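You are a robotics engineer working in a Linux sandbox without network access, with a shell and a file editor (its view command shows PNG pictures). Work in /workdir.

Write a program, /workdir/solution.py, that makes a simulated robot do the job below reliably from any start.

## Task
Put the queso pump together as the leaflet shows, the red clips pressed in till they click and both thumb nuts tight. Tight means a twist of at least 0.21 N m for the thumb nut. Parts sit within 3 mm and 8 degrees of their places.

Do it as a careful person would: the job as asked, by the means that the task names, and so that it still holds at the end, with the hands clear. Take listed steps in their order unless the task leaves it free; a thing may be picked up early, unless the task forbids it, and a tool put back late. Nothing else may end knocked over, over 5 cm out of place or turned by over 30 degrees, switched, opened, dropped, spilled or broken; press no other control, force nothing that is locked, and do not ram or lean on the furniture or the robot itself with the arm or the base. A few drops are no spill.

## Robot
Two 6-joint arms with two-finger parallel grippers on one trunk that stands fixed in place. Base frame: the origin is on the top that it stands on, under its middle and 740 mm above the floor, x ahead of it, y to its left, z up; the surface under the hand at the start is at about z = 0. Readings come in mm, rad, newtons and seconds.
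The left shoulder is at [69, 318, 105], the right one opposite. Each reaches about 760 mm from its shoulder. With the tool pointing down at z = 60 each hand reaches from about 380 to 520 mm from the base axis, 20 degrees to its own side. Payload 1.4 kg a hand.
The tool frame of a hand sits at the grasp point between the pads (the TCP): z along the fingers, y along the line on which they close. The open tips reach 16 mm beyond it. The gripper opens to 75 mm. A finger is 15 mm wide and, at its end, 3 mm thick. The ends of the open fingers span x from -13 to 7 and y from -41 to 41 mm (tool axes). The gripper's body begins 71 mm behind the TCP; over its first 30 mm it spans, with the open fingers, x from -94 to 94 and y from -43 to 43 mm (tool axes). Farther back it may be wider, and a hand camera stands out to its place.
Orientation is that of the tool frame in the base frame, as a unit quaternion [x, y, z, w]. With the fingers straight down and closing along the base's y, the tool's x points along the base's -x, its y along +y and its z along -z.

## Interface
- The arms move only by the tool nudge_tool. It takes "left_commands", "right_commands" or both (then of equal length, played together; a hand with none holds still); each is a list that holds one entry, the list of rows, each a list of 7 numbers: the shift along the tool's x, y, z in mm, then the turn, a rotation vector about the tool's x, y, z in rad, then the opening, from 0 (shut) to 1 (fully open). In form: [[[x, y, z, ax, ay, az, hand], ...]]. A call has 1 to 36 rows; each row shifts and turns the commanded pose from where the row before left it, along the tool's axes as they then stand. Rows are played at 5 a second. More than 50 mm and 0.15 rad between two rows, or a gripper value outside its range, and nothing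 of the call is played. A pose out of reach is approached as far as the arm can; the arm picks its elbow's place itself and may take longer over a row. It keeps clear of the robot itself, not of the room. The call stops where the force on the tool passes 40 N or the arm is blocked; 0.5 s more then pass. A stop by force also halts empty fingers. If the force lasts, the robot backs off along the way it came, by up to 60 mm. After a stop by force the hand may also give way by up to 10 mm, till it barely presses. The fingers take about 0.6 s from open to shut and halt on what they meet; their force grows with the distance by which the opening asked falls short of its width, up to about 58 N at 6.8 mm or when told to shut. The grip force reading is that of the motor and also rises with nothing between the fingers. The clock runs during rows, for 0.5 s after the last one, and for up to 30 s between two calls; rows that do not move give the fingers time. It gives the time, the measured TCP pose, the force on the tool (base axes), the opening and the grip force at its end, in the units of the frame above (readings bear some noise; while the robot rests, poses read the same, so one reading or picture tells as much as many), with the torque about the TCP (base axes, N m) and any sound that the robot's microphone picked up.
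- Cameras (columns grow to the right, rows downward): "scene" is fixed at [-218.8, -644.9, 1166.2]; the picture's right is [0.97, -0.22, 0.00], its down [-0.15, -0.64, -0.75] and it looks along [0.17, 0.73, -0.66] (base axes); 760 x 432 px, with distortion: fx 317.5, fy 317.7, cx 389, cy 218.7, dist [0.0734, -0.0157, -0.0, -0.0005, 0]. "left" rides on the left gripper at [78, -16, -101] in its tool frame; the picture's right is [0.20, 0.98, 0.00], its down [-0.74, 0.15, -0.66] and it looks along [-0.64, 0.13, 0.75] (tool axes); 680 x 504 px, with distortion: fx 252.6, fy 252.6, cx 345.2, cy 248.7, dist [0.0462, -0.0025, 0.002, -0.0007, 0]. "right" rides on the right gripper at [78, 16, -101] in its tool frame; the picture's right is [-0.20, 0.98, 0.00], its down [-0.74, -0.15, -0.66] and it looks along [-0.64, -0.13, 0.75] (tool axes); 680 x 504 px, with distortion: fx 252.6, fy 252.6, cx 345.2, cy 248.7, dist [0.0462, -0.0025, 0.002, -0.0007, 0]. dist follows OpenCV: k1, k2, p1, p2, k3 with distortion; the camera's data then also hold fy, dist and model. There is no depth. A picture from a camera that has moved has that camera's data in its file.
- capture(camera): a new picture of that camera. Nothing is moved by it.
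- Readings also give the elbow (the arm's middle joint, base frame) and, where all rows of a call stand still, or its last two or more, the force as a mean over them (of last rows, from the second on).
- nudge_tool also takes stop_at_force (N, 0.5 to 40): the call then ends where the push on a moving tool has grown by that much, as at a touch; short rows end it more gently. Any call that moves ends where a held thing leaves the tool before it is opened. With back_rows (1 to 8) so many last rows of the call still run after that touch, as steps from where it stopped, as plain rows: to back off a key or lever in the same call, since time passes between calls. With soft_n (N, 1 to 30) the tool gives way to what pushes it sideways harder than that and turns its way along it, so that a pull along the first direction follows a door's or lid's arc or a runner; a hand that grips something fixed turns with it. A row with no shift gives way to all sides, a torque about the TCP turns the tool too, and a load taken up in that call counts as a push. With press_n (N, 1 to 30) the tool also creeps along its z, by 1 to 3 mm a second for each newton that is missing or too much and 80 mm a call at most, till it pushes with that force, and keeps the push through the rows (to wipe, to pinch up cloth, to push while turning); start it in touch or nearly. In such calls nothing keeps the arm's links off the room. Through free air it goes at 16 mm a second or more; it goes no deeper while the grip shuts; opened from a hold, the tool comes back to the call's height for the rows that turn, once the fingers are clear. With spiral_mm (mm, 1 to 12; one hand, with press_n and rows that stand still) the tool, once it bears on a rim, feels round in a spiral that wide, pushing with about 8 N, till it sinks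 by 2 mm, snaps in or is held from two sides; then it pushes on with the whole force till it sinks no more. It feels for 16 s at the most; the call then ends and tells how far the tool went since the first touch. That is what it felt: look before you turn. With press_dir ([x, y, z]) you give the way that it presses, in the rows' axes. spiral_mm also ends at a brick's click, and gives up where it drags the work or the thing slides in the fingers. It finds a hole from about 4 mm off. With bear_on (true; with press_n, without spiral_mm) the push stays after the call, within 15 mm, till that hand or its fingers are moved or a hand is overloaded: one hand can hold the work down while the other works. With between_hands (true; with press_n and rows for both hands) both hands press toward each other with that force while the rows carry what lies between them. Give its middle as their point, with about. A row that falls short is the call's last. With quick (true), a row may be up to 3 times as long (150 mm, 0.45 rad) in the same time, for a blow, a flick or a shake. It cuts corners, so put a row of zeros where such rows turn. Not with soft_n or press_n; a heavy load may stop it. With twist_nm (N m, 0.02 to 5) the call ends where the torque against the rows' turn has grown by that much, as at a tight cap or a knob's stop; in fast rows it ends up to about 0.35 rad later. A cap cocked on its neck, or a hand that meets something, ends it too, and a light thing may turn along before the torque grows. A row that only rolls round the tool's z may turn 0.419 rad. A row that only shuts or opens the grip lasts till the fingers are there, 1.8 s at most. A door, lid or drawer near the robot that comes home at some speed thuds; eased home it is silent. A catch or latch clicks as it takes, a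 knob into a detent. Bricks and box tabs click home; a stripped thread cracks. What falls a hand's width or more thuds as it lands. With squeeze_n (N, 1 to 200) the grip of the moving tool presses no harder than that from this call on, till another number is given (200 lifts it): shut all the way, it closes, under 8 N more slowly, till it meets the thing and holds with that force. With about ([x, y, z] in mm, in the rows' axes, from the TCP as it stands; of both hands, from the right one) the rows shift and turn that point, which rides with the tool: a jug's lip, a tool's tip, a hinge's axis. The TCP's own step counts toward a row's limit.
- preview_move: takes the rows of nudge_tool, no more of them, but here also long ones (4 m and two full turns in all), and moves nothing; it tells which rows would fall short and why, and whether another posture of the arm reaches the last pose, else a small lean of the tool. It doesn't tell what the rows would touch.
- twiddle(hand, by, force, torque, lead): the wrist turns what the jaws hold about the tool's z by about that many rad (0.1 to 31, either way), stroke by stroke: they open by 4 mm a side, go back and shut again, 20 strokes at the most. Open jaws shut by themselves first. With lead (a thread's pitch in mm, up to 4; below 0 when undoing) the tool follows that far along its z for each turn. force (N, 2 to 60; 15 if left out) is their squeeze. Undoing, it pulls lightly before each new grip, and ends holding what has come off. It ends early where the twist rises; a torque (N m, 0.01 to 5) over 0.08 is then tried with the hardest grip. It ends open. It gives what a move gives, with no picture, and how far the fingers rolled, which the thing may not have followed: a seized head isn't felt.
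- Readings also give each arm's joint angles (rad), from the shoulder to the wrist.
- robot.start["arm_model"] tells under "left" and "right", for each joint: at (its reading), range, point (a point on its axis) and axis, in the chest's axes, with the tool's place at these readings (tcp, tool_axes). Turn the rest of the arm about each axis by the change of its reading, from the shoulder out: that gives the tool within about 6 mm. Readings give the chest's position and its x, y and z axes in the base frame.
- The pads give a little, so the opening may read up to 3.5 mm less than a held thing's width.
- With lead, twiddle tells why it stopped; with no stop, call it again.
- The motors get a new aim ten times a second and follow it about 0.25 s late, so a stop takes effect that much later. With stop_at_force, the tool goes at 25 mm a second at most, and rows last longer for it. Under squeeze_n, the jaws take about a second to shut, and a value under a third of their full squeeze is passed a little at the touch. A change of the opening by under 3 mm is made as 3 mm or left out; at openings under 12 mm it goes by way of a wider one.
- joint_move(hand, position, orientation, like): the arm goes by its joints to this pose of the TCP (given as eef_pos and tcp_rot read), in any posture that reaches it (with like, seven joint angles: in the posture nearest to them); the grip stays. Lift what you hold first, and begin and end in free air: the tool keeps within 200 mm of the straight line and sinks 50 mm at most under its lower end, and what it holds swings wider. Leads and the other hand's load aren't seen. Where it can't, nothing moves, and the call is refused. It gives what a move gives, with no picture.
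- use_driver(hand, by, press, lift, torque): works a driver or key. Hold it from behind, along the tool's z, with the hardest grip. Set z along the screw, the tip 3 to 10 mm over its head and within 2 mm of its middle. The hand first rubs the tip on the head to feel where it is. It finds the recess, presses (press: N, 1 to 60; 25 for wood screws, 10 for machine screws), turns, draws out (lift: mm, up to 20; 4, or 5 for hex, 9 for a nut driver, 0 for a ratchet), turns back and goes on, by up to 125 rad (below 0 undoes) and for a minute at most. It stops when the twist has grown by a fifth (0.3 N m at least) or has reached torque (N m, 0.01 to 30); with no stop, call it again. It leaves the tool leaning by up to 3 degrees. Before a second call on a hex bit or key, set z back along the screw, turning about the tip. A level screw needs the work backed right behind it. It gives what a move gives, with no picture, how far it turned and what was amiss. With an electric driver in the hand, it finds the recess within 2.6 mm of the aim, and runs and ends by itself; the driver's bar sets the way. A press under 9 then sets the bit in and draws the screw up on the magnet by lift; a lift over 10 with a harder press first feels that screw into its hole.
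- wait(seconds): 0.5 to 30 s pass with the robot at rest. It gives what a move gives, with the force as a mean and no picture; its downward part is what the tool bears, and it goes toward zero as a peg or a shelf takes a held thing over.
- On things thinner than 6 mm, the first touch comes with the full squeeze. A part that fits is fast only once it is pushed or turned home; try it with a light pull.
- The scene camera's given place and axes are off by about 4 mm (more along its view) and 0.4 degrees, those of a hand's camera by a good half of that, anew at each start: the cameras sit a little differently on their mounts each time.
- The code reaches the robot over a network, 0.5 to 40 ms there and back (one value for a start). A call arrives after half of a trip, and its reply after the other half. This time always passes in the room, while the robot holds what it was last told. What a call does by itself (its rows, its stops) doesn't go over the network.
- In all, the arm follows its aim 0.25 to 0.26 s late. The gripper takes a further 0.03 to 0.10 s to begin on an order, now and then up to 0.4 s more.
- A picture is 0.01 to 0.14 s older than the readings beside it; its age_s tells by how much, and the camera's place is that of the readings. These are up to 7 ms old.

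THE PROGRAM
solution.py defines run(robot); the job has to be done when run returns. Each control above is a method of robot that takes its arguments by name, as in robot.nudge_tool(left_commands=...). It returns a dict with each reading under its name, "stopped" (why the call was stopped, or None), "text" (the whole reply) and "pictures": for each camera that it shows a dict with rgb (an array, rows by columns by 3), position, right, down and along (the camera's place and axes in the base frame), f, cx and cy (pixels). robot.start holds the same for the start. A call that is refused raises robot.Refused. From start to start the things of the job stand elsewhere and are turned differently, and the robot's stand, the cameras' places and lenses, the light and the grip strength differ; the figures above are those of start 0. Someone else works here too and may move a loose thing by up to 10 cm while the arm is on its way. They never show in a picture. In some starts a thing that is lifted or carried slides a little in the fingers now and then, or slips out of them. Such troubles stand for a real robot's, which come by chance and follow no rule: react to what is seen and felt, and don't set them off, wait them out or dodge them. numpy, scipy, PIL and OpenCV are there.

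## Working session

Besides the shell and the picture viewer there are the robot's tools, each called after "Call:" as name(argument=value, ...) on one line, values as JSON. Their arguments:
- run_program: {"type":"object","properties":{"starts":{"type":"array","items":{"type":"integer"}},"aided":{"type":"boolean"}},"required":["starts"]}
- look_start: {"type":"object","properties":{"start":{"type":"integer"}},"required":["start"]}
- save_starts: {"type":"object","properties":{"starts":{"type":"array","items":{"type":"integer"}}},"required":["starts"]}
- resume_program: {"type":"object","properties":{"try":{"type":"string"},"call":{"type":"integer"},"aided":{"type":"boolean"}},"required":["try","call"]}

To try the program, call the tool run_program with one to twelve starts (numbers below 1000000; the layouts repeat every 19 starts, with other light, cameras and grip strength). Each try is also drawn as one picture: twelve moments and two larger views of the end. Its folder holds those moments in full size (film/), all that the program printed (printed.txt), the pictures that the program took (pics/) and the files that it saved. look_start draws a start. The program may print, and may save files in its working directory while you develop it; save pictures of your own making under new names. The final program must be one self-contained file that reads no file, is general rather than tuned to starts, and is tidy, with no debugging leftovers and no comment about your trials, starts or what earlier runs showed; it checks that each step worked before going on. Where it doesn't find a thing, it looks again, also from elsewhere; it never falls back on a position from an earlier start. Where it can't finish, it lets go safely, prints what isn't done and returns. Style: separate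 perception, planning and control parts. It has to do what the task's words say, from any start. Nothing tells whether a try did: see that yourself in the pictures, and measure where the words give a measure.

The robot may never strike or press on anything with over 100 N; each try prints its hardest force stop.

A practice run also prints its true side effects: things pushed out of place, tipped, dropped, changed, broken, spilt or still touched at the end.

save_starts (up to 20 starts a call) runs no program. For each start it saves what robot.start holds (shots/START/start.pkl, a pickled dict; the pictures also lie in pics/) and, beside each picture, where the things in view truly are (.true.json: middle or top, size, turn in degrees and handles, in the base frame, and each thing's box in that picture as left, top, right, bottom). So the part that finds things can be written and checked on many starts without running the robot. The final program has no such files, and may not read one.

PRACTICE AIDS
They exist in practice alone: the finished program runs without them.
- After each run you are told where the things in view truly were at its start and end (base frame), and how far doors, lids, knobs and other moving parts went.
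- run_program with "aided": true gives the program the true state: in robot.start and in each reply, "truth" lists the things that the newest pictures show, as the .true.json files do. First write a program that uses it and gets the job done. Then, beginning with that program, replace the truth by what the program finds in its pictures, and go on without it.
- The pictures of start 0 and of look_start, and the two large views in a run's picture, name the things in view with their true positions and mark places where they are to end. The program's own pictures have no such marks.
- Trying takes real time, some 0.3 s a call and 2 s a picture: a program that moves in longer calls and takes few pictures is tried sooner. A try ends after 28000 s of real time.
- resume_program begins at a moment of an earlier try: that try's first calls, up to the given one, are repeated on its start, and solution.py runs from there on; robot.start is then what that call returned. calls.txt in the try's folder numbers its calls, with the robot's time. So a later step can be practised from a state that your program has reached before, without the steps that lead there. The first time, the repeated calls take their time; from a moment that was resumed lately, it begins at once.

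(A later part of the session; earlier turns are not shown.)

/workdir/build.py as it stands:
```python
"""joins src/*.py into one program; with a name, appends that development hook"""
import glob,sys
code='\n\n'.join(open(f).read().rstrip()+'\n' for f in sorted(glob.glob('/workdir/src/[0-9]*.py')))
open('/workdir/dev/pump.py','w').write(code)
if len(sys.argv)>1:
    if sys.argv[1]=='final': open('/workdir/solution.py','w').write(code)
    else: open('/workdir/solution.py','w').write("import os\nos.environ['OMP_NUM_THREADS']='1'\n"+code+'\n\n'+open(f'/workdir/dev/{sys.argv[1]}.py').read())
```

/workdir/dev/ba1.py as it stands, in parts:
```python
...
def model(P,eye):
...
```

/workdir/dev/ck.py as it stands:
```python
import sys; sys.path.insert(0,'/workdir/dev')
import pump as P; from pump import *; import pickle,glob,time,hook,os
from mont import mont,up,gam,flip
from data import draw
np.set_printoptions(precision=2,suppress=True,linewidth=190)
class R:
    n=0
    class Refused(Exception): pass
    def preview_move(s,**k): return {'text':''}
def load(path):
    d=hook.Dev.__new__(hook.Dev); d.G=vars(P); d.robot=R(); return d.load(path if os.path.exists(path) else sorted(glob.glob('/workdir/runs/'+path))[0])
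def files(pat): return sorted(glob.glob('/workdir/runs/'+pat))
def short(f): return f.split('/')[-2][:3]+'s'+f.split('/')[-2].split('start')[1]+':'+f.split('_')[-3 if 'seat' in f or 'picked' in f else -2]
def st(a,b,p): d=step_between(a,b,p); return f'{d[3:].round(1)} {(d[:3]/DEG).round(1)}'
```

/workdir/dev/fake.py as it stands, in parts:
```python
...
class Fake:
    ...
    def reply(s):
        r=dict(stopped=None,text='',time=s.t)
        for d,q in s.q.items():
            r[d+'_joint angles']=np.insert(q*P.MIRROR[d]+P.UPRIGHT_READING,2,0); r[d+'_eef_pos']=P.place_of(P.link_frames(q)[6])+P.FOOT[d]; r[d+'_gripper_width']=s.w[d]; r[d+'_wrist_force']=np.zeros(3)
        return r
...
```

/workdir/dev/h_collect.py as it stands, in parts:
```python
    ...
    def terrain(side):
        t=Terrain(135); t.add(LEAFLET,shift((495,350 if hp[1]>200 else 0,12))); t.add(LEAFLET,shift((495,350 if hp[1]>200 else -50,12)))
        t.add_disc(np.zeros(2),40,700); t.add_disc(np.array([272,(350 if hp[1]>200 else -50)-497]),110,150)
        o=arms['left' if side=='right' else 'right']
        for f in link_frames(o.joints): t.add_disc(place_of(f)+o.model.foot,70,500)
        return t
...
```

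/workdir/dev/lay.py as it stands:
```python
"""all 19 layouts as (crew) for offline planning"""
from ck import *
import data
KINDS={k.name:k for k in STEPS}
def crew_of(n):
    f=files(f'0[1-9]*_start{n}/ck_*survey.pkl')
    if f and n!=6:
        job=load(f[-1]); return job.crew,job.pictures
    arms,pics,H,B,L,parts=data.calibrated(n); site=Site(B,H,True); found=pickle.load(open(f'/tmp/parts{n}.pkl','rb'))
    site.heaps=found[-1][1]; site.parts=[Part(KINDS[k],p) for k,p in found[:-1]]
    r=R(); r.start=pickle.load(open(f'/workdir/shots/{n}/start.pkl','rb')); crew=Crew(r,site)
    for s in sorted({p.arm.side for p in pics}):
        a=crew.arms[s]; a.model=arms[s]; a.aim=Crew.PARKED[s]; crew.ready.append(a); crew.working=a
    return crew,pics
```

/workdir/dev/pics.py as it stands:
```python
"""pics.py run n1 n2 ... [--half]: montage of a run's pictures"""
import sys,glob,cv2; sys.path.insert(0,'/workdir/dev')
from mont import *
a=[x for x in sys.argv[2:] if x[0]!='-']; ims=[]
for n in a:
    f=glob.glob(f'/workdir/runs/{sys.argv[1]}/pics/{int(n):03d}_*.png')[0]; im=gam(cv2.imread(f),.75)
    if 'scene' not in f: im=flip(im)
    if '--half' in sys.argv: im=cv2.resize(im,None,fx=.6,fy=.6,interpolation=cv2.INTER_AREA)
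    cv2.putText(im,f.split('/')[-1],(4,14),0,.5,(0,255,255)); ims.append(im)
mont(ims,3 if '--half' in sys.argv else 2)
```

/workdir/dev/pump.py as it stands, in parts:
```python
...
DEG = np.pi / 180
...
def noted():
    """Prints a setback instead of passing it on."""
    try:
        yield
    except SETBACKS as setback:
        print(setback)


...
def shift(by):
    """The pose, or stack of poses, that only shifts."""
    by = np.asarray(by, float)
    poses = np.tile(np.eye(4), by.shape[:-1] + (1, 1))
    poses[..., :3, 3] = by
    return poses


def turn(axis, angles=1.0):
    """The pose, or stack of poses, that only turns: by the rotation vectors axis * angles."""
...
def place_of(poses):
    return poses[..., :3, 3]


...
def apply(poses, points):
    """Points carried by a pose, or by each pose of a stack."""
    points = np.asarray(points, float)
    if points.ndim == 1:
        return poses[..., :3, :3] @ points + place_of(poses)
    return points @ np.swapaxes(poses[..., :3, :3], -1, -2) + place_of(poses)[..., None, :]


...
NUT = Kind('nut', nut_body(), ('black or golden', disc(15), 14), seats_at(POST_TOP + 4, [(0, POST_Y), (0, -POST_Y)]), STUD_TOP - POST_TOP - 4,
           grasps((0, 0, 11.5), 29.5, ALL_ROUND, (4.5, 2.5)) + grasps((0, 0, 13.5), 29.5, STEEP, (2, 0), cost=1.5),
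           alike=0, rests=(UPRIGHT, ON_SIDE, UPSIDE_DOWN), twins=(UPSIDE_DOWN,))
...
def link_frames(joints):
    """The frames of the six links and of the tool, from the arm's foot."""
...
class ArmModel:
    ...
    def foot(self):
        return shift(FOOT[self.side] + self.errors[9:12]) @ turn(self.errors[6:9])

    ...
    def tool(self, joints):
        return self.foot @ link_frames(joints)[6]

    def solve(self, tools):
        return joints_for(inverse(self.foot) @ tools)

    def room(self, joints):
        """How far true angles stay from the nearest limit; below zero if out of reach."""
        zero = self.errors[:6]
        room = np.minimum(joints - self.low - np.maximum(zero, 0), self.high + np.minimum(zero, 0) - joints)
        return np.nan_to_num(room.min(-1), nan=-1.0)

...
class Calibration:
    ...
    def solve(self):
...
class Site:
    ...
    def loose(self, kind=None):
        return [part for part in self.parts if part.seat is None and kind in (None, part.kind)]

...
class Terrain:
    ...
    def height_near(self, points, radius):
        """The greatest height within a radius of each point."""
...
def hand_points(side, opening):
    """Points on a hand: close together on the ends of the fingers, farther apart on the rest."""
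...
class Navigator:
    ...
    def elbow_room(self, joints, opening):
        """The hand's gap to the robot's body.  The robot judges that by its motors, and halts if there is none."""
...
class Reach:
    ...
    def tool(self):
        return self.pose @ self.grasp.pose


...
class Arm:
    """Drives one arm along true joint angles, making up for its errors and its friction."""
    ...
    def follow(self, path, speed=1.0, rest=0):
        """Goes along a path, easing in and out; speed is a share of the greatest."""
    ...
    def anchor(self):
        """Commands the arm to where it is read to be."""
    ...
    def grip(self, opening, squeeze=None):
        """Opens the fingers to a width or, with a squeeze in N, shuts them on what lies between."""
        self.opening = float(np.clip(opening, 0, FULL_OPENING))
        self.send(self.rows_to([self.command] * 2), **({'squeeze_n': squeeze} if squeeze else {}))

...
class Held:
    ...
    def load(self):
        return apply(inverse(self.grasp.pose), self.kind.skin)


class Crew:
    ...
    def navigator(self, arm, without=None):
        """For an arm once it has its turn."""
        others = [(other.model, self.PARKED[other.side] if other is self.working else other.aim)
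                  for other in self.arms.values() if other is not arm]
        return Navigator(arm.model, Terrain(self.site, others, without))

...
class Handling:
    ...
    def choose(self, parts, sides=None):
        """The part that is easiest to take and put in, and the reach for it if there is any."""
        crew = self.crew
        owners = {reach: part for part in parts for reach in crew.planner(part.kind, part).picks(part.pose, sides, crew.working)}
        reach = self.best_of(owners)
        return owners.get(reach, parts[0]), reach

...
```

```bash
cd /workdir; cut -c1-220 runs/025_start206/log.txt; grep -n "^\[[0-9 s]*\] housing" runs/024_start206/log.txt | cut -c1-100; sed -n 265,292p src/20_shapes.py; tail -20 runs/024_start206/printed.txt | cut -c1-300; grep -n "stopped" runs/024_start206/log.txt | cut -c1-200; cat > dev/t_x.py <<'E'
from lay import *
job=load('024_start206/ck_0687*'); crew=job.crew; site=crew.site; part=site.loose(NUT)[0]
_,r=job.handling.choose([part]); nav=crew.navigator(crew.arms[r.side],part); q=nav.model.solve(r.tool); print(r.tool.round(2),(q/DEG).round(), (nav.model.errors[:6]/DEG).round(1))
ends,rest=hand_points(r.side,round(r.opening))
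for name,pts in (('ends',ends),('rest',rest)):
    W=apply(r.tool,pts)
    for g in (2,4,8,12,16,20):
        d=W[:,2]-nav.terrain.height_near(W,g); i=d.argmin(); print(name,g,d[i].round(1),W[i].round(),pts[i].round())
print(nav.elbow_room(q[None],r.opening)); print([place_of(nav.model.foot@f).round() for f in link_frames(q)])
E
cd dev; OMP_NUM_THREADS=1 python3 t_x.py
```

```text
[687 1430s] choose nut right cost 8.2 seat 0 w 30/42 at [151. -67.  21.] lean 52
[688 1438s]    send 28 tcp [ 49.5 588.7 201.7] F [ 0.6  0.3 -0.1] T [-0.01  0.02  0.03] cmd-mot [-0.5  0.1 -3.1  2.3 -0.4 -0.4] q [91. -1. -3. 81.  1. -4.] TEXT time: 1438.0 left_eef_pos: [57.6, 565.5, 199.9] left_tcp_ro
[689 1443s]    send 23 tcp [153.5 -78.   73.2] F [0.8 0.7 1.2] T [-0.07  0.02  0.02] cmd-mot [-0.7 -0.4  2.5 -3.3  0.4  1.1] q [ 93. -37.  61.  30. -43.  67.] TEXT time: 1443.3 left_eef_pos: [57.5, 565.6, 200.3] left_tcp
[690 1443s]  follow_part nut True 0.84/309 0.85/309 [163.4 -60.4  15. ] tilt 90 ov1
[690 1443s] choose nut right cost 7.3 seat 0 w 30/44 at [152. -65.  25.] lean 40
[691 1448s]    send 13 tcp [146.6 -66.   76.1] F [ 0.4 -1.5 -0.1] T [-0.02 -0.03  0.01] cmd-mot [-1.3 -0.   1.5 -3.7  1.2  0.3] q [ 91. -18.  44.  45. -38.  65.] TEXT time: 1448.3 left_eef_pos: [57.0, 565.9, 200.5] left_
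[692 1448s]  follow_part nut True 0.85/590 0.85/281 [163.4 -60.2  14.5] tilt 90 ov2
[692 1448s] choose nut right cost 7.9 seat 0 w 30/42 at [153. -66.  21.] lean 52
[693 1453s]    send 13 tcp [154.6 -76.7  73.6] F [0.8 0.7 0.3] T [-0.05  0.01  0.02] cmd-mot [-0.7 -0.   3.2 -3.8  0.1  0.9] q [ 92. -36.  61.  29. -43.  65.] TEXT time: 1453.3 left_eef_pos: [56.9, 565.9, 200.8] left_tcp
[694 1453s]  follow_part nut True 0.84/903 0.83/313 [163.2 -60.3  14.4] tilt 90 ov3
[694 1453s] choose nut right cost 7.6 seat 0 w 30/42 at [153. -66.  21.] lean 52
[695 1457s]    send 5 tcp [152.1 -72.7  53.4] F [ 0.4 -0.8  1.4] T [-0.08  0.02  0.1 ] cmd-mot [-0.9  0.7  2.7 -4.1  0.4  0.8] q [ 93. -34.  64.  23. -44.  67.] TEXT time: 1456.7 left_eef_pos: [56.9, 565.9, 200.9] left_t
[696 1460s]    send 12 tcp [148.7 -65.6  28. ] F [ 0.  -0.5  1.2] T [-0.01  0.03  0.02] cmd-mot [-1.   0.9  2.4 -3.8  0.3  0.8] q [ 94. -28.  68.  14. -44.  68.] TEXT time: 1459.7 left_eef_pos: [57.0, 566.0, 201.1] left_
[697 1461s]    send 4 tcp [152.5 -70.1  36.1] F [-1.3  0.1 -0.3] T [ 0.02 -0.03 -0.07] cmd-mot [-1.2  0.3  1.5 -2.5  1.1  0.8] q [ 93. -31.  67.  18. -43.  68.] TEXT time: 1461.0 left_eef_pos: [57.0, 566.0, 201.2] left_t
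[698 1463s]    send 8 tcp [150.4 -69.2  22.8] F [ 0.1 -0.1  1.5] T [-0.03  0.01  0.04] cmd-mot [-0.8  1.1  2.4 -4.3  0.6  1. ] q [ 94. -28.  69.  14. -43.  69.] TEXT time: 1463.2 left_eef_pos: [57.0, 566.0, 201.3] left_t
[699 1464s]    send 4 tcp [154.  -73.7  31.3] F [-0.5  0.2 -0.7] T [ 0.05 -0.05  0.  ] cmd-mot [-1.5  0.2  1.4 -2.8  1.1  0.4] q [ 92. -31.  68.  17. -43.  68.] TEXT time: 1464.5 left_eef_pos: [57.0, 566.0, 201.3] left_t
[700 1467s]    send 8 tcp [152.9 -72.1  22.2] F [-2.8 -1.5  6.5] T [-0.2   0.01 -0.07] cmd-mot [-0.7  2.1  2.5 -5.1  0.3  1.2] q [ 93. -29.  69.  14. -43.  69.] TEXT time: 1466.7 left_eef_pos: [57.0, 566.0, 201.4] left_t
[700 1467s]  land miss [ 0.1 -6.   1.2]
[700 1467s] !! the fingers stop 6 mm from their place
7:[65 120s] housing [227.9  82.   11.2] 91.5 parts [('tube', [432.0, 339.0, 19.0]), ('cover', [426.0

HOUSING, BOARD, LEAFLET = housing_body(), board_body(), leaflet_body()

FULL_OPENING = 75.0
FINGERTIP = np.array([-1.0, 0.0, 16.0])
# A finger's sections in the tool frame: z, least and greatest x, thickness.
FINGER = ((16, -7, 5, 3), (0, -15, 7.5, 5.5), (-12, -21, 9, 8), (-30, -34, 10, 16.5),
          (-50, -48, 10, 27), (-62, -66, 10, 29))


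def fingers_body(opening, sections=FINGER):
    body = Body()
    for side in (1, -1):
        cuts = [lifted(rectangle(x0, x1, side * opening / 2, side * (opening / 2 + thick)), z)
                for z, x0, x1, thick in sections]
        for pair in zip(cuts, cuts[1:]):
            body.solid(*pair)
    return body


@lru_cache(maxsize=None)
def hand_body(opening, sections=FINGER):
    """The fingers, their slides and the gripper's body."""
    body = fingers_body(opening, sections)
    body.block(rectangle(-92, 10, -opening / 2 - 29, opening / 2 + 29), -71, -62)
    body.block(rectangle(-94, 6, -45, 45), -105, -71)
    body.block(ring(33, around(12), (-44, 0)), -195, -105)
    return body
sim 2224s real 3603s cpu 314s calls 1033; [232] roller: the right arm was stopped: fell short | push roller [ 163. -278.   11.] by [ 56. -57.   0.] c2.7 lean 30 z[17. 17. 17.] | [250] roller: the right arm was stopped: fell short | [696] nut: the fingers stop 7 mm from their place | [711] nut: the f
133:[232 465s] !! roller: the right arm was stopped: fell short
141:[250 525s] !! roller: the right arm was stopped: fell short
351:[546 1109s]   reply stopped in row 1 (right hand): the force on the tool passed its limit at 45 N (the readings are from after the stop); the commanded pose is now the measured one {}
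[[ -0.67  -0.36   0.65 151.38]
 [ -0.05   0.9    0.44 -67.22]
 [ -0.74   0.26  -0.62  20.86]
 [  0.     0.     0.     1.  ]] [ 92. -28.  70.  14. -42.  65.] [-0.8 -0.4 -0.3  2.   1.2 -4.4]
ends 2 1.0 [167. -82.   1.] [  5. -24.  16.]
ends 4 1.0 [167. -82.   1.] [  5. -24.  16.]
ends 8 -4.7 [174. -81.   9.] [ -6. -24.  16.]
ends 12 -9.2 [169. -80.   4.] [  1. -22.  16.]
ends 16 -12.7 [167. -82.   1.] [  5. -24.  16.]
ends 20 -39.2 [150. -39.  13.] [ 5. 24. 16.]
rest 2 4.4 [  33. -115.    4.] [ 94.  -5. -88.]
rest 4 4.4 [  33. -115.    4.] [ 94.  -5. -88.]
rest 8 4.4 [  33. -115.    4.] [ 94.  -5. -88.]
rest 12 4.4 [  33. -115.    4.] [ 94.  -5. -88.]
rest 16 4.4 [  33. -115.    4.] [ 94.  -5. -88.]
rest 20 4.4 [  33. -115.    4.] [ 94.  -5. -88.]
[11.48]
[array([  80., -298.,    0.]), array([  79., -277.,  105.]), array([  84., -400.,  339.]), array([  75., -178.,  219.]), array([  73., -138.,  157.]), array([  73., -138.,  157.]), array([151., -67.,  21.])]
```

```bash
cd /workdir; cat > dev/t_x.py <<'E'
from lay import *
for run in sys.argv[1:]:
  for f in files(run+'/ck_*'):
    if 'seat' in f or 'picked' in f or 'insp' in f: continue
    job=load(f); job=job[0] if isinstance(job,tuple) else job
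    print(f.split('/')[-1][3:-4].ljust(14),*[f'{a.side[0]} {st(link_frames(a.motors)[6],link_frames(a.command)[6],np.zeros(3))}'.ljust(50) for a in job.crew.ready])
E
cd dev; OMP_NUM_THREADS=1 python3 t_x.py 024_start206 024_start202; awk -F'[][ ]' '$2>=536 && $2<=552' ../runs/024_start206/log.txt | cut -c1-170
```

```text
0065_survey    l [0.7 1.7 1.3] [-0.2 -0.5  0.8]                   r [-0.7  0.4 -1.3] [-0.4  0.4  0.3]               
0094_bush      l [1.3 0.7 5. ] [-0.1 -1.   0.4]                   r [-2.2  4.6 -0. ] [ 0.3  0.2 -0.6]               
0129_rotor     l [ 1.3  0.6 -0.5] [-0.8  0.1  0.9]                r [-2.2  4.6 -0. ] [ 0.3  0.2 -0.6]               
0156_roller    l [1.9 0.5 1.1] [-0.1 -0.8  0.8]                   r [-2.2  4.6 -0. ] [ 0.3  0.2 -0.6]               
0196_roller    l [1.8 0.7 0.8] [ 0.4 -0.1  0.5]                   r [-2.2  4.6 -0. ] [ 0.3  0.2 -0.6]               
0224_roller    l [ 1.3  0.1 -1.5] [-0.2 -0.3 -0.1]                r [-1.5  1.7  1.3] [ 0.3 -1.1  0.6]               
0229_short     l [ 1.3  0.1 -1.5] [-0.2 -0.3 -0.1]                r [-5.3  1.2 -6.5] [0.3 0.3 0. ]                  
0247_short     l [ 1.3  0.1 -1.5] [-0.2 -0.3 -0.1]                r [ -1.4  -3.4 -10.3] [-0.6  0.4  0.5]            
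0303_roller    l [ 2.8 -3.5  1.2] [-0.6 -0.6 -0.4]                r [-0.   3.  -5.3] [ 1.4  0.2 -0.5]               
0331_retainer  l [ 1.4 -0.1  4.6] [-1.  -0.1 -0.2]                r [-0.   3.  -5.3] [ 1.4  0.2 -0.5]               
0361_tube      l [-2.5  0.7 -1. ] [-0.1  0.4 -0.1]                r [-0.   3.  -5.3] [ 1.4  0.2 -0.5]               
0419_clip      l [ 1.2 -0.5 -2.1] [-0.3  0.5 -0.3]                r [-0.   3.  -5.3] [ 1.4  0.2 -0.5]               
0497_clip      l [-2.1 -4.9 -1.1] [-0.3 -0.3 -0. ]                r [2.2 0.6 3.5] [ 0.8 -0.7 -0.7]                  
0528_cover     l [-2.1 -4.9 -1.1] [-0.3 -0.3 -0. ]                r [ 1.5 -0.1  5.9] [ 0.9 -1.  -0.9]               
0582_nut       l [-2.1 -4.9 -1.1] [-0.3 -0.3 -0. ]                r [ 8.6 -5.8 -1.6] [ 2.3  0.8 -0.7]               
0682_nut       l [ 4.  -0.1  4.3] [-0.5  0.3 -0.5]                r [ -7.5   3.7 -15.4] [ 1.7  1.3 -2. ]            
0064_survey    r [-0.6 -0.2  3.4] [-0.9 -0.2  0.1]                l [ 1.4 -0.1  3.3] [-1.  -0.9  0.2]               
0115_bush      r [-0.6 -0.2  3.4] [-0.9 -0.2  0.1]                l [-0.3  0.7  5. ] [-1.5  0.1  0.3]               
0150_rotor     r [-0.6 -0.2  3.4] [-0.9 -0.2  0.1]                l [-1.9 -1.4  4.3] [-1.2 -0.2 -0.7]               
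0188_roller    r [-0.6 -0.2  3.4] [-0.9 -0.2  0.1]                l [-0.1 -1.3 -4.2] [0.2 1.5 0.2]                  
0227_roller    r [ 1.9  0.5 -2.1] [0.4 0.3 0.2]                   l [-1.3 -4.8  2.2] [0.5 0.7 0.1]                  
0270_roller    r [0.  0.6 3.4] [ 0.7 -0.3 -0.6]                   l [-1.3 -4.8  2.2] [0.5 0.7 0.1]                  
0378_roller    r [0.2 0.4 4.8] [ 0.9 -0.6  0.4]                   l [-1.9 -1.  -3.1] [-0.4 -0.4 -0.2]               
0404_retainer  r [ 0.1  3.2 -1.8] [0.  0.8 0.9]                   l [-1.9 -1.  -3.1] [-0.4 -0.4 -0.2]               
0434_tube      r [0.6 5.5 0.8] [ 0.1  0.3 -0.6]                   l [ 0.2 -0.3 -0.3] [ 0.5 -0.6  0.1]               
0520_clip      r [ 1.7  1.4 -2.2] [-0.6 -0.2  0.1]                l [-1.8 -3.8  1.2] [-0.2 -0.6  0.1]               
0640_clip      r [2.3 1.9 5.1] [-0.8 -0.3  0.3]                   l [-1.4 -0.6 -0.7] [ 0.1 -0.6  0.3]               
0676_cover     r [ 3.8  1.3 -2.6] [ 0.5 -0.2  0.5]                l [-0.3 -7.8 -0. ] [-0.5 -0.6 -0.1]               
0707_nut       r [ 1.6  3.  -1.9] [0.1 0.6 0.9]                   l [-0.3 -7.8 -0. ] [-0.5 -0.6 -0.1]               
0787_nut       r [-1.   1.6 -9.3] [-0.9 -0.4  0.3]                l [-0.3 -7.8 -0. ] [-0.5 -0.6 -0.1]               
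0827_nut       r [-1.2  1.1  1.8] [ 1.1 -0.2  0.3]                l [-0.3 -7.8 -0. ] [-0.5 -0.6 -0.1]               
0928_nut       r [3.4 0.7 0. ] [-0.2  0.   0.3]                   l [ 0.5 -5.3  4.2] [-2.3 -0.9 -0.7]               
[536 1090s]  follow_part nut True 0.76/889 0.76/241 [ 355.  -291.5   13.9] tilt 47 ov129
[536 1090s] choose nut right cost 5.4 seat 0 w 30/44 at [ 355. -294.   27.] lean 3
[538 1095s]  land miss [-0.7 -0.9 -0.2]
[540 1096s]  first_held 0.72/216 [-0.5  0.1 -1.8] [ 0.   0.9 -1.2]deg w 29.1 ov130
[542 1098s]  follow_held 0.52/212 0.65/208 [-0.  -0.1  0.3] [-0.   0.2 -0. ]deg w 29.1 ov131
[542 1098s] places 80 right cost 5.6 seat None w 30/42 at [ 245. -140.   31.] lean 49
[544 1105s]  follow_held 0.88/213 0.88/219 [-0.1  0.  -0.2] [0.2 0.2 0.2]deg w 29.1 ov132
[546 1109s]   reply stopped in row 1 (right hand): the force on the tool passed its limit at 45 N (the readings are from after the stop); the commanded pose is now the me
[547 1112s] choose nut right cost 1.3 seat 0 w 30/44 at [ 247. -140.   34.] lean 20
[551 1120s]  follow_part nut True 0.91/615 0.93/305 [ 249.8 -136.2   21.1] tilt 0 ov133
[551 1120s] inspected nut ['ov134', 'ov135']
[551 1120s] choose nut right cost 1.3 seat 0 w 30/44 at [ 249. -141.   34.] lean 20
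```

```bash
cd /workdir; cat > dev/t_x.py <<'E'
from lay import *
for d in files('024_start*'):
  out=[]
  for f in files(d.split('/')[-1]+'/ck_*'):
    if 'seat' in f or 'picked' in f or 'insp' in f or 'short' in f: continue
    job=load(f); a=job.crew.working
    r=(a.command-a.motors)/a.LAG; i=np.abs(r).argmax(); out.append(f'{a.side[0]}{i}:{abs(r[i]):.1f}')
  print(d[-3:],*out,flush=True)
E
cd dev; OMP_NUM_THREADS=1 python3 t_x.py
```

```text
Traceback (most recent call last):
  File "/workdir/dev/t_x.py", line 7, in <module>
    r=(a.command-a.motors)/a.LAG; i=np.abs(r).argmax(); out.append(f'{a.side[0]}{i}:{abs(r[i]):.1f}')
       ^^^^^^^^^
AttributeError: 'NoneType' object has no attribute 'command'
```

```bash
cd /workdir/dev; sed -i 's/a=job.crew.working$/a=job.crew.working or job.crew.ready[0]/' t_x.py; OMP_NUM_THREADS=1 python3 t_x.py
```

```text
200 l2:2.4 l0:1.1 l5:1.8 l0:2.0 l5:1.5 l0:1.6 l0:2.5 l0:1.8 l0:1.5 l2:2.2
201 l2:1.8 l0:3.2 l3:1.3 l2:1.2 l5:2.1 l5:2.5 l0:4.4 l0:3.2 l0:1.3 l4:1.7 l4:1.7 l0:3.2 l0:3.1 l3:2.0 l0:3.3 l3:3.4
202 l3:1.8 l1:2.4 l1:1.6 l1:2.4 r1:1.6 r5:1.7 r5:1.5 r2:3.1 l4:1.4 r1:1.7 l0:2.0 r5:1.4 r1:2.5 r2:4.3 r2:2.2 l3:3.5
203 l1:4.0 l2:1.9 l0:1.9 l1:1.8 l4:1.2 l0:3.2 l0:1.7 l1:0.7 l0:5.7 l1:1.9 l0:5.5 l0:4.1 l2:3.1 l2:3.7 l2:2.1 l0:2.3
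204 l0:1.2 l5:1.7 l0:2.0 l4:1.1 l1:1.9 l0:3.4 l5:1.9 l4:2.5 l0:4.6 l4:1.2 l0:2.3 l1:1.3 l2:1.1 l4:4.3 l3:1.9 l3:4.0
205 l1:3.0 l2:1.5 l0:2.4 l1:2.2 l2:2.0 l5:1.8 l0:7.2 l0:2.9 l0:4.7 l2:2.6 l0:3.6 l2:1.9 l2:2.6 l0:6.1 l0:5.5 l5:1.7
206 r3:0.9 l2:1.6 l0:3.7 l5:1.6 l2:1.2 r0:3.1 l3:1.1 l0:2.3 l2:0.8 l5:1.4 r1:1.3 r1:1.8 r0:9.6 l2:5.2
207 l0:1.6 l0:2.1 l4:1.5 l0:2.8 l5:1.5 l2:2.7 l4:1.9 l2:3.2 l2:3.5 l2:3.9 l4:1.7 l3:2.7 l2:4.0 l0:2.2 l2:2.0
208 l2:1.8 l1:1.6 l0:1.8 l5:1.9 l5:1.8 l4:1.8 l4:1.2 l2:3.4 l2:2.8 l3:1.5 l3:2.3 l1:2.4 l4:2.6 l4:2.7 l3:1.8 l0:1.4
209 l2:2.7 l5:1.6 l4:1.1 l5:2.7 l1:2.1 l0:5.4 l5:1.3 l5:1.3 l2:2.6 l0:2.8 l0:1.8
210 l5:1.7 l0:1.2 l1:1.9 l2:2.5 r5:1.6 r1:2.4 l1:1.8 l3:2.1 l2:2.1 r1:2.4 r5:2.2 r0:1.7 r1:2.0 r3:3.3 r3:3.9 l2:10.3
211 l5:1.6 l2:1.7 l0:2.5 l0:1.7 l0:2.4 l0:3.3 l0:3.5 l0:2.4 l0:1.7 l0:2.0 l0:2.0 l2:3.3 l2:4.4 l4:4.5
```

```bash
cd /workdir; cat > dev/res.py <<'E'
arm=Arm(dev.robot,'left'); arm.anchor()
home=np.array([0.3,0.0,-0.1,1.4,0,0]); rng=np.random.default_rng(0)
def check(tag):
    arm.follow([home+0.1],0.8); arm.follow([home],0.5,rest=2)
    dev.say(tag,'cmd-mot',((arm.command-arm.motors)/DEG).round(2),st(link_frames(arm.motors)[6],link_frames(arm.command)[6],np.zeros(3)))
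st=dev.st
check('first'); check('again')
for k in range(4):
    for i in range(6):
        with noted(): arm.follow([home+rng.uniform(-1,1,6)*(0.6,0.2,0.15,0.1,0.6,1.2)],1.0)
    check('random')
for lim in (1.3,1.9):
  for k in range(3):
    for i in range(5):
        T=arm.model.tool(home); ang=np.linspace(-lim,lim,12); q=arm.model.solve(shift(place_of(T))@turn(Z,ang)@shift(-place_of(T))@T)
        q=q[arm.model.room(q)>0.05]
        with noted(): arm.follow(q,1.15); arm.grip(0,28); arm.grip(40); arm.follow(q[::-1],1.15)
    check(f'strokes {lim} {len(q)}')
E
python3 build.py h_res
```

```text
(no output)
```

Call:
run_program(starts=[205])

```text
start 205: the program ran to its end; ended at 402 s after 169 calls; force stops 0; side effects: none; picture: runs/026_start205/film.png
truly, at the start (base frame, mm): pump housing middle [319.0, 348.0, 70.0], turned -91.0 degrees; bronze bush middle [290.0, 673.0, 17.0], turned 69.0 degrees; black rotor middle [307.0, 498.0, 29.0], turned -91.0 degrees; white roller middle [137.0, 505.0, 9.0], turned -95.0 degrees; white roller middle [350.0, 640.0, 22.0], turned -175.0 degrees; white roller middle [180.0, 145.0, 22.0], turned -86.0 degrees; blue retainer middle [155.0, 641.0, 19.0], turned 99.0 degrees; pump tube middle [431.0, 529.0, 19.0], turned 177.0 degrees; clear cover middle [401.0, 132.0, 35.0], turned -91.0 degrees; red tube clip middle [183.0, 250.0, 18.0], turned -125.0 degrees; red tube clip middle [241.0, 134.0, 18.0], turned 113.0 degrees; thumb nut middle [164.0, 441.0, 21.0], turned 9.0 degrees; thumb nut middle [458.0, 296.0, 21.0], turned -107.0 degrees; loose red shirt middle [272.0, -147.0, 44.0], its own corners (two of the hem, then the upper outer ends) [[177.0, -157.0, 5.0], [282.0, -128.0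, 2.0], [192.0, -277.0, 12.0], [202.0, -88.0, 1.0]], the middle of its top edge [383.0, -180.0, 5.0], 12% lying open
truly, at the end (base frame, mm): pump housing middle [319.0, 348.0, 70.0], turned -91.0 degrees; bronze bush middle [290.0, 673.0, 17.0], turned 69.0 degrees; black rotor middle [307.0, 498.0, 29.0], turned -91.0 degrees; white roller middle [137.0, 505.0, 9.0], turned -95.0 degrees; white roller middle [350.0, 640.0, 22.0], turned -175.0 degrees; white roller middle [180.0, 145.0, 22.0], turned -86.0 degrees; blue retainer middle [155.0, 641.0, 19.0], turned 99.0 degrees; pump tube middle [431.0, 529.0, 19.0], turned 177.0 degrees; clear cover middle [401.0, 132.0, 35.0], turned -91.0 degrees; red tube clip middle [183.0, 250.0, 18.0], turned -125.0 degrees; red tube clip middle [241.0, 134.0, 18.0], turned 113.0 degrees; thumb nut middle [164.0, 441.0, 21.0], turned 9.0 degrees; thumb nut middle [458.0, 296.0, 21.0], turned -107.0 degrees; loose red shirt middle [272.0, -147.0, 44.0], its own corners (two of the hem, then the upper outer ends) [[177.0, -157.0, 5.0], [282.0, -128.0, 2.0], [192.0, -277.0, 12.0], [202.0, -88.0, 1.0]], the middle of its top edge [383.0, -180.0, 5.0], 12% lying open; brown prep board middle [430.0, 346.0, 6.0], turned -91.0 degrees; queso pump leaflet middle [596.0, 343.0, 145.0], turned -91.0 degrees
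sim 402s real 259s cpu 1s calls 169;
```

```bash
cd /workdir; cut -c1-220 runs/026_start205/log.txt
```

```text
[3 6s] first cmd-mot [-0.18 -0.52 -0.7  -0.12 -0.51 -0.09] [ 2.  -1.9  5.7] [-0.1 -1.4 -0.2]deg
[5 11s] again cmd-mot [-0.34 -0.93 -0.42 -0.45 -0.45 -0.51] [ 2.2 -2.9  6.4] [-0.  -1.9  0. ]deg
[13 32s] random cmd-mot [-0.11 -0.67 -0.84 -0.11 -0.53 -0.22] [ 2.  -1.7  7.1] [-0.1 -1.7 -0.1]deg
[21 54s] random cmd-mot [-0.22 -0.55 -0.99 -0.38 -0.5  -0.32] [ 3.9 -1.7  7.3] [ 0.  -2.  -0.1]deg
[29 76s] random cmd-mot [-0.21 -0.51 -0.77 -0.31 -0.52 -0.5 ] [ 3.2 -2.1  6.1] [-0.2 -1.7  0.1]deg
[37 98s] random cmd-mot [-0.3  -0.72 -0.72 -0.57 -0.55 -0.33] [ 3.8 -2.3  6.9] [-0.  -2.1 -0.1]deg
[59 151s] strokes 1.3 6 cmd-mot [-0.37 -0.67 -0.8  -0.3  -0.52 -0.38] [ 3.1 -2.8  6.9] [-0.1 -1.9 -0.2]deg
[81 203s] strokes 1.3 6 cmd-mot [-0.42 -0.53 -0.8  -0.21 -0.55 -0.62] [ 3.1 -3.3  6.3] [-0.2 -1.7  0. ]deg
[103 254s] strokes 1.3 6 cmd-mot [-0.65 -0.67 -0.8  -0.53 -0.4  -0.67] [ 4.4 -3.7  7. ] [ 0.  -2.1 -0.1]deg
[125 303s] strokes 1.9 4 cmd-mot [-0.83 -0.71 -0.61 -0.53 -0.55 -0.68] [ 4.3 -5.2  6.4] [-0.1 -2.  -0.3]deg
[147 352s] strokes 1.9 4 cmd-mot [-0.99 -0.55 -0.09 -0.81 -0.39 -0.9 ] [ 4.5 -5.6  3.4] [-0.2 -1.6 -0.2]deg
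[169 402s] strokes 1.9 4 cmd-mot [-1.29 -0.52 -0.26 -1.17 -0.12 -1.19] [ 6.7 -5.9  4.1] [ 0.1 -2.  -0.2]deg
```

```bash
cd /workdir; cat > dev/res.py <<'E'
arm=Arm(dev.robot,'left'); arm.anchor(); st=dev.st
home=np.array([0.3,0.0,-0.1,1.4,0,0]); rng=np.random.default_rng(0)
def check(tag):
    out=[]
    for s in (1,-1):
        arm.follow([home+0.08*s],0.8); arm.follow([home],0.5,rest=2); out.append(arm.command-arm.motors)
    dev.say(tag,'cmd-mot',(np.mean(out,0)/DEG).round(2))
dev.say((arm.model.low/DEG).round(1),(arm.model.high/DEG).round(1))
check('first')
for i in range(10): arm.grip(0,28); arm.grip(40)
check('grips')
T=arm.model.tool(home)
def stroke(lim):
    q=arm.model.solve(shift(place_of(T))@turn(Z,np.linspace(-lim,lim,12))@shift(-place_of(T))@T); return q[arm.model.room(q)>0.05]
dev.say((stroke(1.3)/DEG).round())
q=stroke(0.5)
for i in range(10): arm.follow(q,1.15); arm.follow(q[::-1],1.15)
check('short strokes')
q=stroke(1.9)
for i in range(10): arm.follow(q,1.15); arm.follow(q[::-1],1.15)
check('strokes 1.9')
dev.say(arm.reply['text'])
E
python3 build.py h_res
```

```text
(no output)
```

Call:
resume_program(try="026_start205", call=1)

```text
start 205: the program ran to its end; ended at 1 s after 0 calls; force stops 0; side effects: none; picture: runs/027_start205/film.png
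truly, at the start (base frame, mm): pump housing middle [319.0, 348.0, 70.0], turned -91.0 degrees; bronze bush middle [290.0, 673.0, 17.0], turned 69.0 degrees; black rotor middle [307.0, 498.0, 29.0], turned -91.0 degrees; white roller middle [137.0, 505.0, 9.0], turned -95.0 degrees; white roller middle [350.0, 640.0, 22.0], turned -175.0 degrees; white roller middle [180.0, 145.0, 22.0], turned -86.0 degrees; blue retainer middle [155.0, 641.0, 19.0], turned 99.0 degrees; pump tube middle [431.0, 529.0, 19.0], turned 177.0 degrees; clear cover middle [401.0, 132.0, 35.0], turned -91.0 degrees; red tube clip middle [183.0, 250.0, 18.0], turned -125.0 degrees; red tube clip middle [241.0, 134.0, 18.0], turned 113.0 degrees; thumb nut middle [164.0, 441.0, 21.0], turned 9.0 degrees; thumb nut middle [458.0, 296.0, 21.0], turned -107.0 degrees; loose red shirt middle [272.0, -147.0, 44.0], its own corners (two of the hem, then the upper outer ends) [[177.0, -157.0, 5.0], [282.0, -128.0, 2.0], [192.0, -277.0, 12.0], [202.0, -88.0, 1.0]], the middle of its top edge [383.0, -180.0, 5.0], 12% lying open
truly, at the end (base frame, mm): pump housing middle [319.0, 348.0, 70.0], turned -91.0 degrees; bronze bush middle [290.0, 673.0, 17.0], turned 69.0 degrees; black rotor middle [307.0, 498.0, 29.0], turned -91.0 degrees; white roller middle [137.0, 505.0, 9.0], turned -95.0 degrees; white roller middle [350.0, 640.0, 22.0], turned -175.0 degrees; white roller middle [180.0, 145.0, 22.0], turned -86.0 degrees; blue retainer middle [155.0, 641.0, 19.0], turned 99.0 degrees; pump tube middle [431.0, 529.0, 19.0], turned 177.0 degrees; clear cover middle [401.0, 132.0, 35.0], turned -91.0 degrees; red tube clip middle [183.0, 250.0, 18.0], turned -125.0 degrees; red tube clip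 middle [241.0, 134.0, 18.0], turned 113.0 degrees; thumb nut middle [164.0, 441.0, 21.0], turned 9.0 degrees; thumb nut middle [458.0, 296.0, 21.0], turned -107.0 degrees; loose red shirt middle [272.0, -147.0, 44.0], its own corners (two of the hem, then the upper outer ends) [[177.0, -157.0, 5.0], [282.0, -128.0, 2.0], [192.0, -277.0, 12.0], [202.0, -88.0, 1.0]], the middle of its top edge [383.0, -180.0, 5.0], 12% lying open
sim 1s real 0s cpu 1s calls 0;   File "solution.py", line 2038, in __init__     picture = Picture(start['pictures'][side])                       ~~~~~~~~~~~~~~~~~^^^^^^ KeyError: 'left'
```

```bash
cd /workdir; cut -c1-220 runs/027_start205/log.txt
```

```text
[0 1s] Traceback (most recent call last):
  File "/workdir/dev/hook.py", line 65, in guard
    try: fn()
         ~~^^
  File "solution.py", line 2940, in <lambda>
    dev=hook.Dev(globals(),robot); dev.guard(lambda: exec(open('/workdir/dev/res.py').read(),dict(globals(),dev=dev,load=lambda p: dev.load(sorted(glob.glob('/workdir/runs/'+p))[0]))))
                                                     ~~~~^^^^^^^^^^^^^^^^^^^^^^^^^^^^^^^^^^^^^^^^^^^^^^^^^^^^^^^^^^^^^^^^^^^^^^^^^^^^^^^^^^^^^^^^^^^^^^^^^^^^^^^^^^^^^^^^^^^^^^^^^^^^^^
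  File "<string>", line 1, in <module>
  File "solution.py", line 2038, in __init__
    picture = Picture(start['pictures'][side])
                      ~~~~~~~~~~~~~~~~~^^^^^^
KeyError: 'left'
```

Call:
run_program(starts=[205])

```text
start 205: the program ran to its end; ended at 172 s after 77 calls; force stops 0; side effects: none; picture: runs/028_start205/film.png
truly, at the start (base frame, mm): pump housing middle [319.0, 348.0, 70.0], turned -91.0 degrees; bronze bush middle [290.0, 673.0, 17.0], turned 69.0 degrees; black rotor middle [307.0, 498.0, 29.0], turned -91.0 degrees; white roller middle [137.0, 505.0, 9.0], turned -95.0 degrees; white roller middle [350.0, 640.0, 22.0], turned -175.0 degrees; white roller middle [180.0, 145.0, 22.0], turned -86.0 degrees; blue retainer middle [155.0, 641.0, 19.0], turned 99.0 degrees; pump tube middle [431.0, 529.0, 19.0], turned 177.0 degrees; clear cover middle [401.0, 132.0, 35.0], turned -91.0 degrees; red tube clip middle [183.0, 250.0, 18.0], turned -125.0 degrees; red tube clip middle [241.0, 134.0, 18.0], turned 113.0 degrees; thumb nut middle [164.0, 441.0, 21.0], turned 9.0 degrees; thumb nut middle [458.0, 296.0, 21.0], turned -107.0 degrees; loose red shirt middle [272.0, -147.0, 44.0], its own corners (two of the hem, then the upper outer ends) [[177.0, -157.0, 5.0], [282.0, -128.0, 2.0], [192.0, -277.0, 12.0], [202.0, -88.0, 1.0]], the middle of its top edge [383.0, -180.0, 5.0], 12% lying open
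truly, at the end (base frame, mm): pump housing middle [319.0, 348.0, 70.0], turned -91.0 degrees; bronze bush middle [290.0, 673.0, 17.0], turned 69.0 degrees; black rotor middle [307.0, 498.0, 29.0], turned -91.0 degrees; white roller middle [137.0, 505.0, 9.0], turned -95.0 degrees; white roller middle [350.0, 640.0, 22.0], turned -175.0 degrees; white roller middle [180.0, 145.0, 22.0], turned -86.0 degrees; blue retainer middle [155.0, 641.0, 19.0], turned 99.0 degrees; pump tube middle [431.0, 529.0, 19.0], turned 177.0 degrees; clear cover middle [401.0, 132.0, 35.0], turned -91.0 degrees; red tube clip middle [183.0, 250.0, 18.0], turned -125.0 degrees; red tube clip middle [241.0, 134.0, 18.0], turned 113.0 degrees; thumb nut middle [164.0, 441.0, 21.0], turned 9.0 degrees; thumb nut middle [458.0, 296.0, 21.0], turned -107.0 degrees; loose red shirt middle [272.0, -147.0, 44.0], its own corners (two of the hem, then the upper outer ends) [[177.0, -157.0, 5.0], [282.0, -128.0, 2.0], [192.0, -277.0, 12.0], [202.0, -88.0, 1.0]], the middle of its top edge [383.0, -180.0, 5.0], 12% lying open; brown prep board middle [430.0, 346.0, 6.0], turned -91.0 degrees; queso pump leaflet middle [596.0, 343.0, 145.0], turned -91.0 degrees
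sim 172s real 125s cpu 1s calls 77;
```

```bash
cd /workdir; cut -c1-220 runs/028_start205/log.txt
```

```text
[1 1s] [-173.  -88.  -88.  -88.  -88. -118.] [148. 118.  85.  88.  88. 118.]
[5 10s] first cmd-mot [-0.11 -0.23 -0.04 -0.04 -0.04  0.12]
[29 55s] grips cmd-mot [-0.06  0.14 -0.58  0.37 -0.04  0.06]
[29 55s] [[ 18.   1.  -7.  83.  -9.  33.]
 [ 18.   0.  -6.  81.  -6.  20.]
 [ 17.   0.  -6.  80.  -2.   7.]
 [ 17.   0.  -6.  80.   2.  -7.]
 [ 17.   0.  -6.  81.   6. -20.]
 [ 17.   1.  -7.  83.   9. -33.]]
[53 112s] short strokes cmd-mot [-0.22 -0.05 -0.42  0.25  0.12 -0.2 ]
[77 172s] strokes 1.9 cmd-mot [-0.35 -0.09 -0.03 -0.08  0.15 -0.35]
[77 172s] time: 171.8
left_eef_pos: [326.9, 384.9, 212.6]
left_tcp_rot: [-0.149, 0.979, 0.023, 0.139]
left_wrist_force: [-0.7, 0.3, 1.3]
left_mean force: [-0.02, -0.55, 0.19]
left_torque: [-0.02, -0.03, 0.01]
left_gripper_width: 40.0
left_gripper_force: 0.1
left_joint angles: [-0.305, -0.005, 0.0, 1.466, 1.398, 1.574, -0.005]
left_elbow: [78.1, 306.0, 369.0]
right_eef_pos: [398.4, -294.6, 120.7]
right_tcp_rot: [0.001, 1.0, 0.006, -0.009]
right_wrist_force: [-0.1, 0.7, -0.6]
right_mean force: [0.05, -0.14, 0.24]
right_torque: [0.0, 0.03, 0.02]
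right_gripper_width: 75.0
right_gripper_force: 0.1
right_joint angles: [0.009, 0.452, 0.0, 1.29, 1.419, 1.559, 0.01]
right_elbow: [195.0, -299.0, 342.9]
left joints allow a turn about the tool's z of: [2.094, -2.094]
chest position: [0.0, -0.0, 105.0]
chest axes: [[1.0, 0.0, 0.0], [0.0, 1.0, 0.0], [0.0, 0.0, 1.0]]
```

```bash
cd /workdir; ls runs/024_start207/pics/*.png | tail -110 | head -12 | sed 's/.*\///' | tr '\n' ' '; awk -F'[][ ]' '$2>=540 && $2<=1400' runs/024_start207/log.txt | grep twist | awk '{print $4"/"$6}' | tr '\n' ' ' | cut -c1-1500; python3 dev/pics.py 024_start207 $(ls runs/024_start207/pics/*.png | sed 's/.*\///; s/_.*//' | sort -n | awk '$1>1300' | head -9) --half
```

```text
211_left.png 213_left.png 216_left.png 220_left.png 222_left.png 226_left.png 229_left.png 233_left.png 236_left.png 247_left.png 249_left.png 251_left.png 0.06/180 0.09/180 0.05/180 0.08/180 0.08/180 0.05/180 0.09/180 0.03/180 0.05/180 0.06/180 0.04/180 0.10/180 0.04/180 0.48/180 0.04/15 0.03/15 0.03/15 0.05/15 0.06/15 0.05/15 0.06/15 0.03/15 0.06/15 0.08/15 0.02/15 0.08/15 0.07/15 0.03/15 0.08/15 0.06/15 -0.03/15 0.09/15 0.13/15 0.09/15 0.06/15 0.05/15 0.07/15 0.04/15 0.07/15 0.11/15 0.05/15 0.05/15 0.04/15 0.13/15 0.11/15 0.08/15 0.08/15 0.04/15 0.08/15 0.08/15 0.07/15 0.11/15 0.08/15 0.05/15 0.02/15 0.04/15 0.06/15 0.11/15 0.05/15 0.10/15 0.03/15 0.10/15 0.03/15 0.05/15 0.07/15 0.06/15 0.01/15 0.07/15 0.04/15 0.03/15 0.09/15 0.06/15 0.04/15 0.05/15 0.07/15 -0.06/15 0.05/15 0.06/15 0.02/15 0.09/15 0.07/15 0.04/15 0.04/15 0.09/15 0.07/15 0.09/15 0.00/15 -0.00/15 0.09/15 0.06/15 0.10/15 0.09/15 0.09/15 0.02/15 0.09/15 0.10/15 0.11/15 0.06/15 0.08/15 0.09/15 0.01/15 0.05/15 0.05/15 0.08/15 0.06/15 0.05/15 0.07/15 0.08/15 -0.00/15 0.05/15 -0.08/15 0.03/15 0.08/15 0.06/15 0.06/15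 0.10/15 0.04/15 0.02/15 0.14/15 0.00/15 0.12/15 0.04/15 0.05/15 0.03/15 0.09/15 0.07/15 0.09/15 0.04/15 0.00/15 0.03/15 0.04/15 0.05/15 0.04/15 0.11/15 0.14/15 0.04/15 0.03/15 0.09/15 0.04/15 0.00/15 0.05/15 0.11/15 0.01/15 0.04/15 0.06/15 0.08/15 0.08/15 0.10/15 0.05/15 0.08/15 0.10/15 0.02/15 0.14/15 0.07/15 0.06/15 0.05/15 0.10/15 0.01/15 0.06/15 0.03/15 0.01/15 -0.05/15 -0.01/15 0.20/15 -0.06/15 0.35/15 0.39/15 0.46/15 0.33/15 0.47/15 0.41/15 0.43/15 0.29/15 0.20/15 0.16/15 0.13/15 0.10/15 0.13/15 0.12/15 0.11/15 0.11/15 0.22/15 0.48/15 
```

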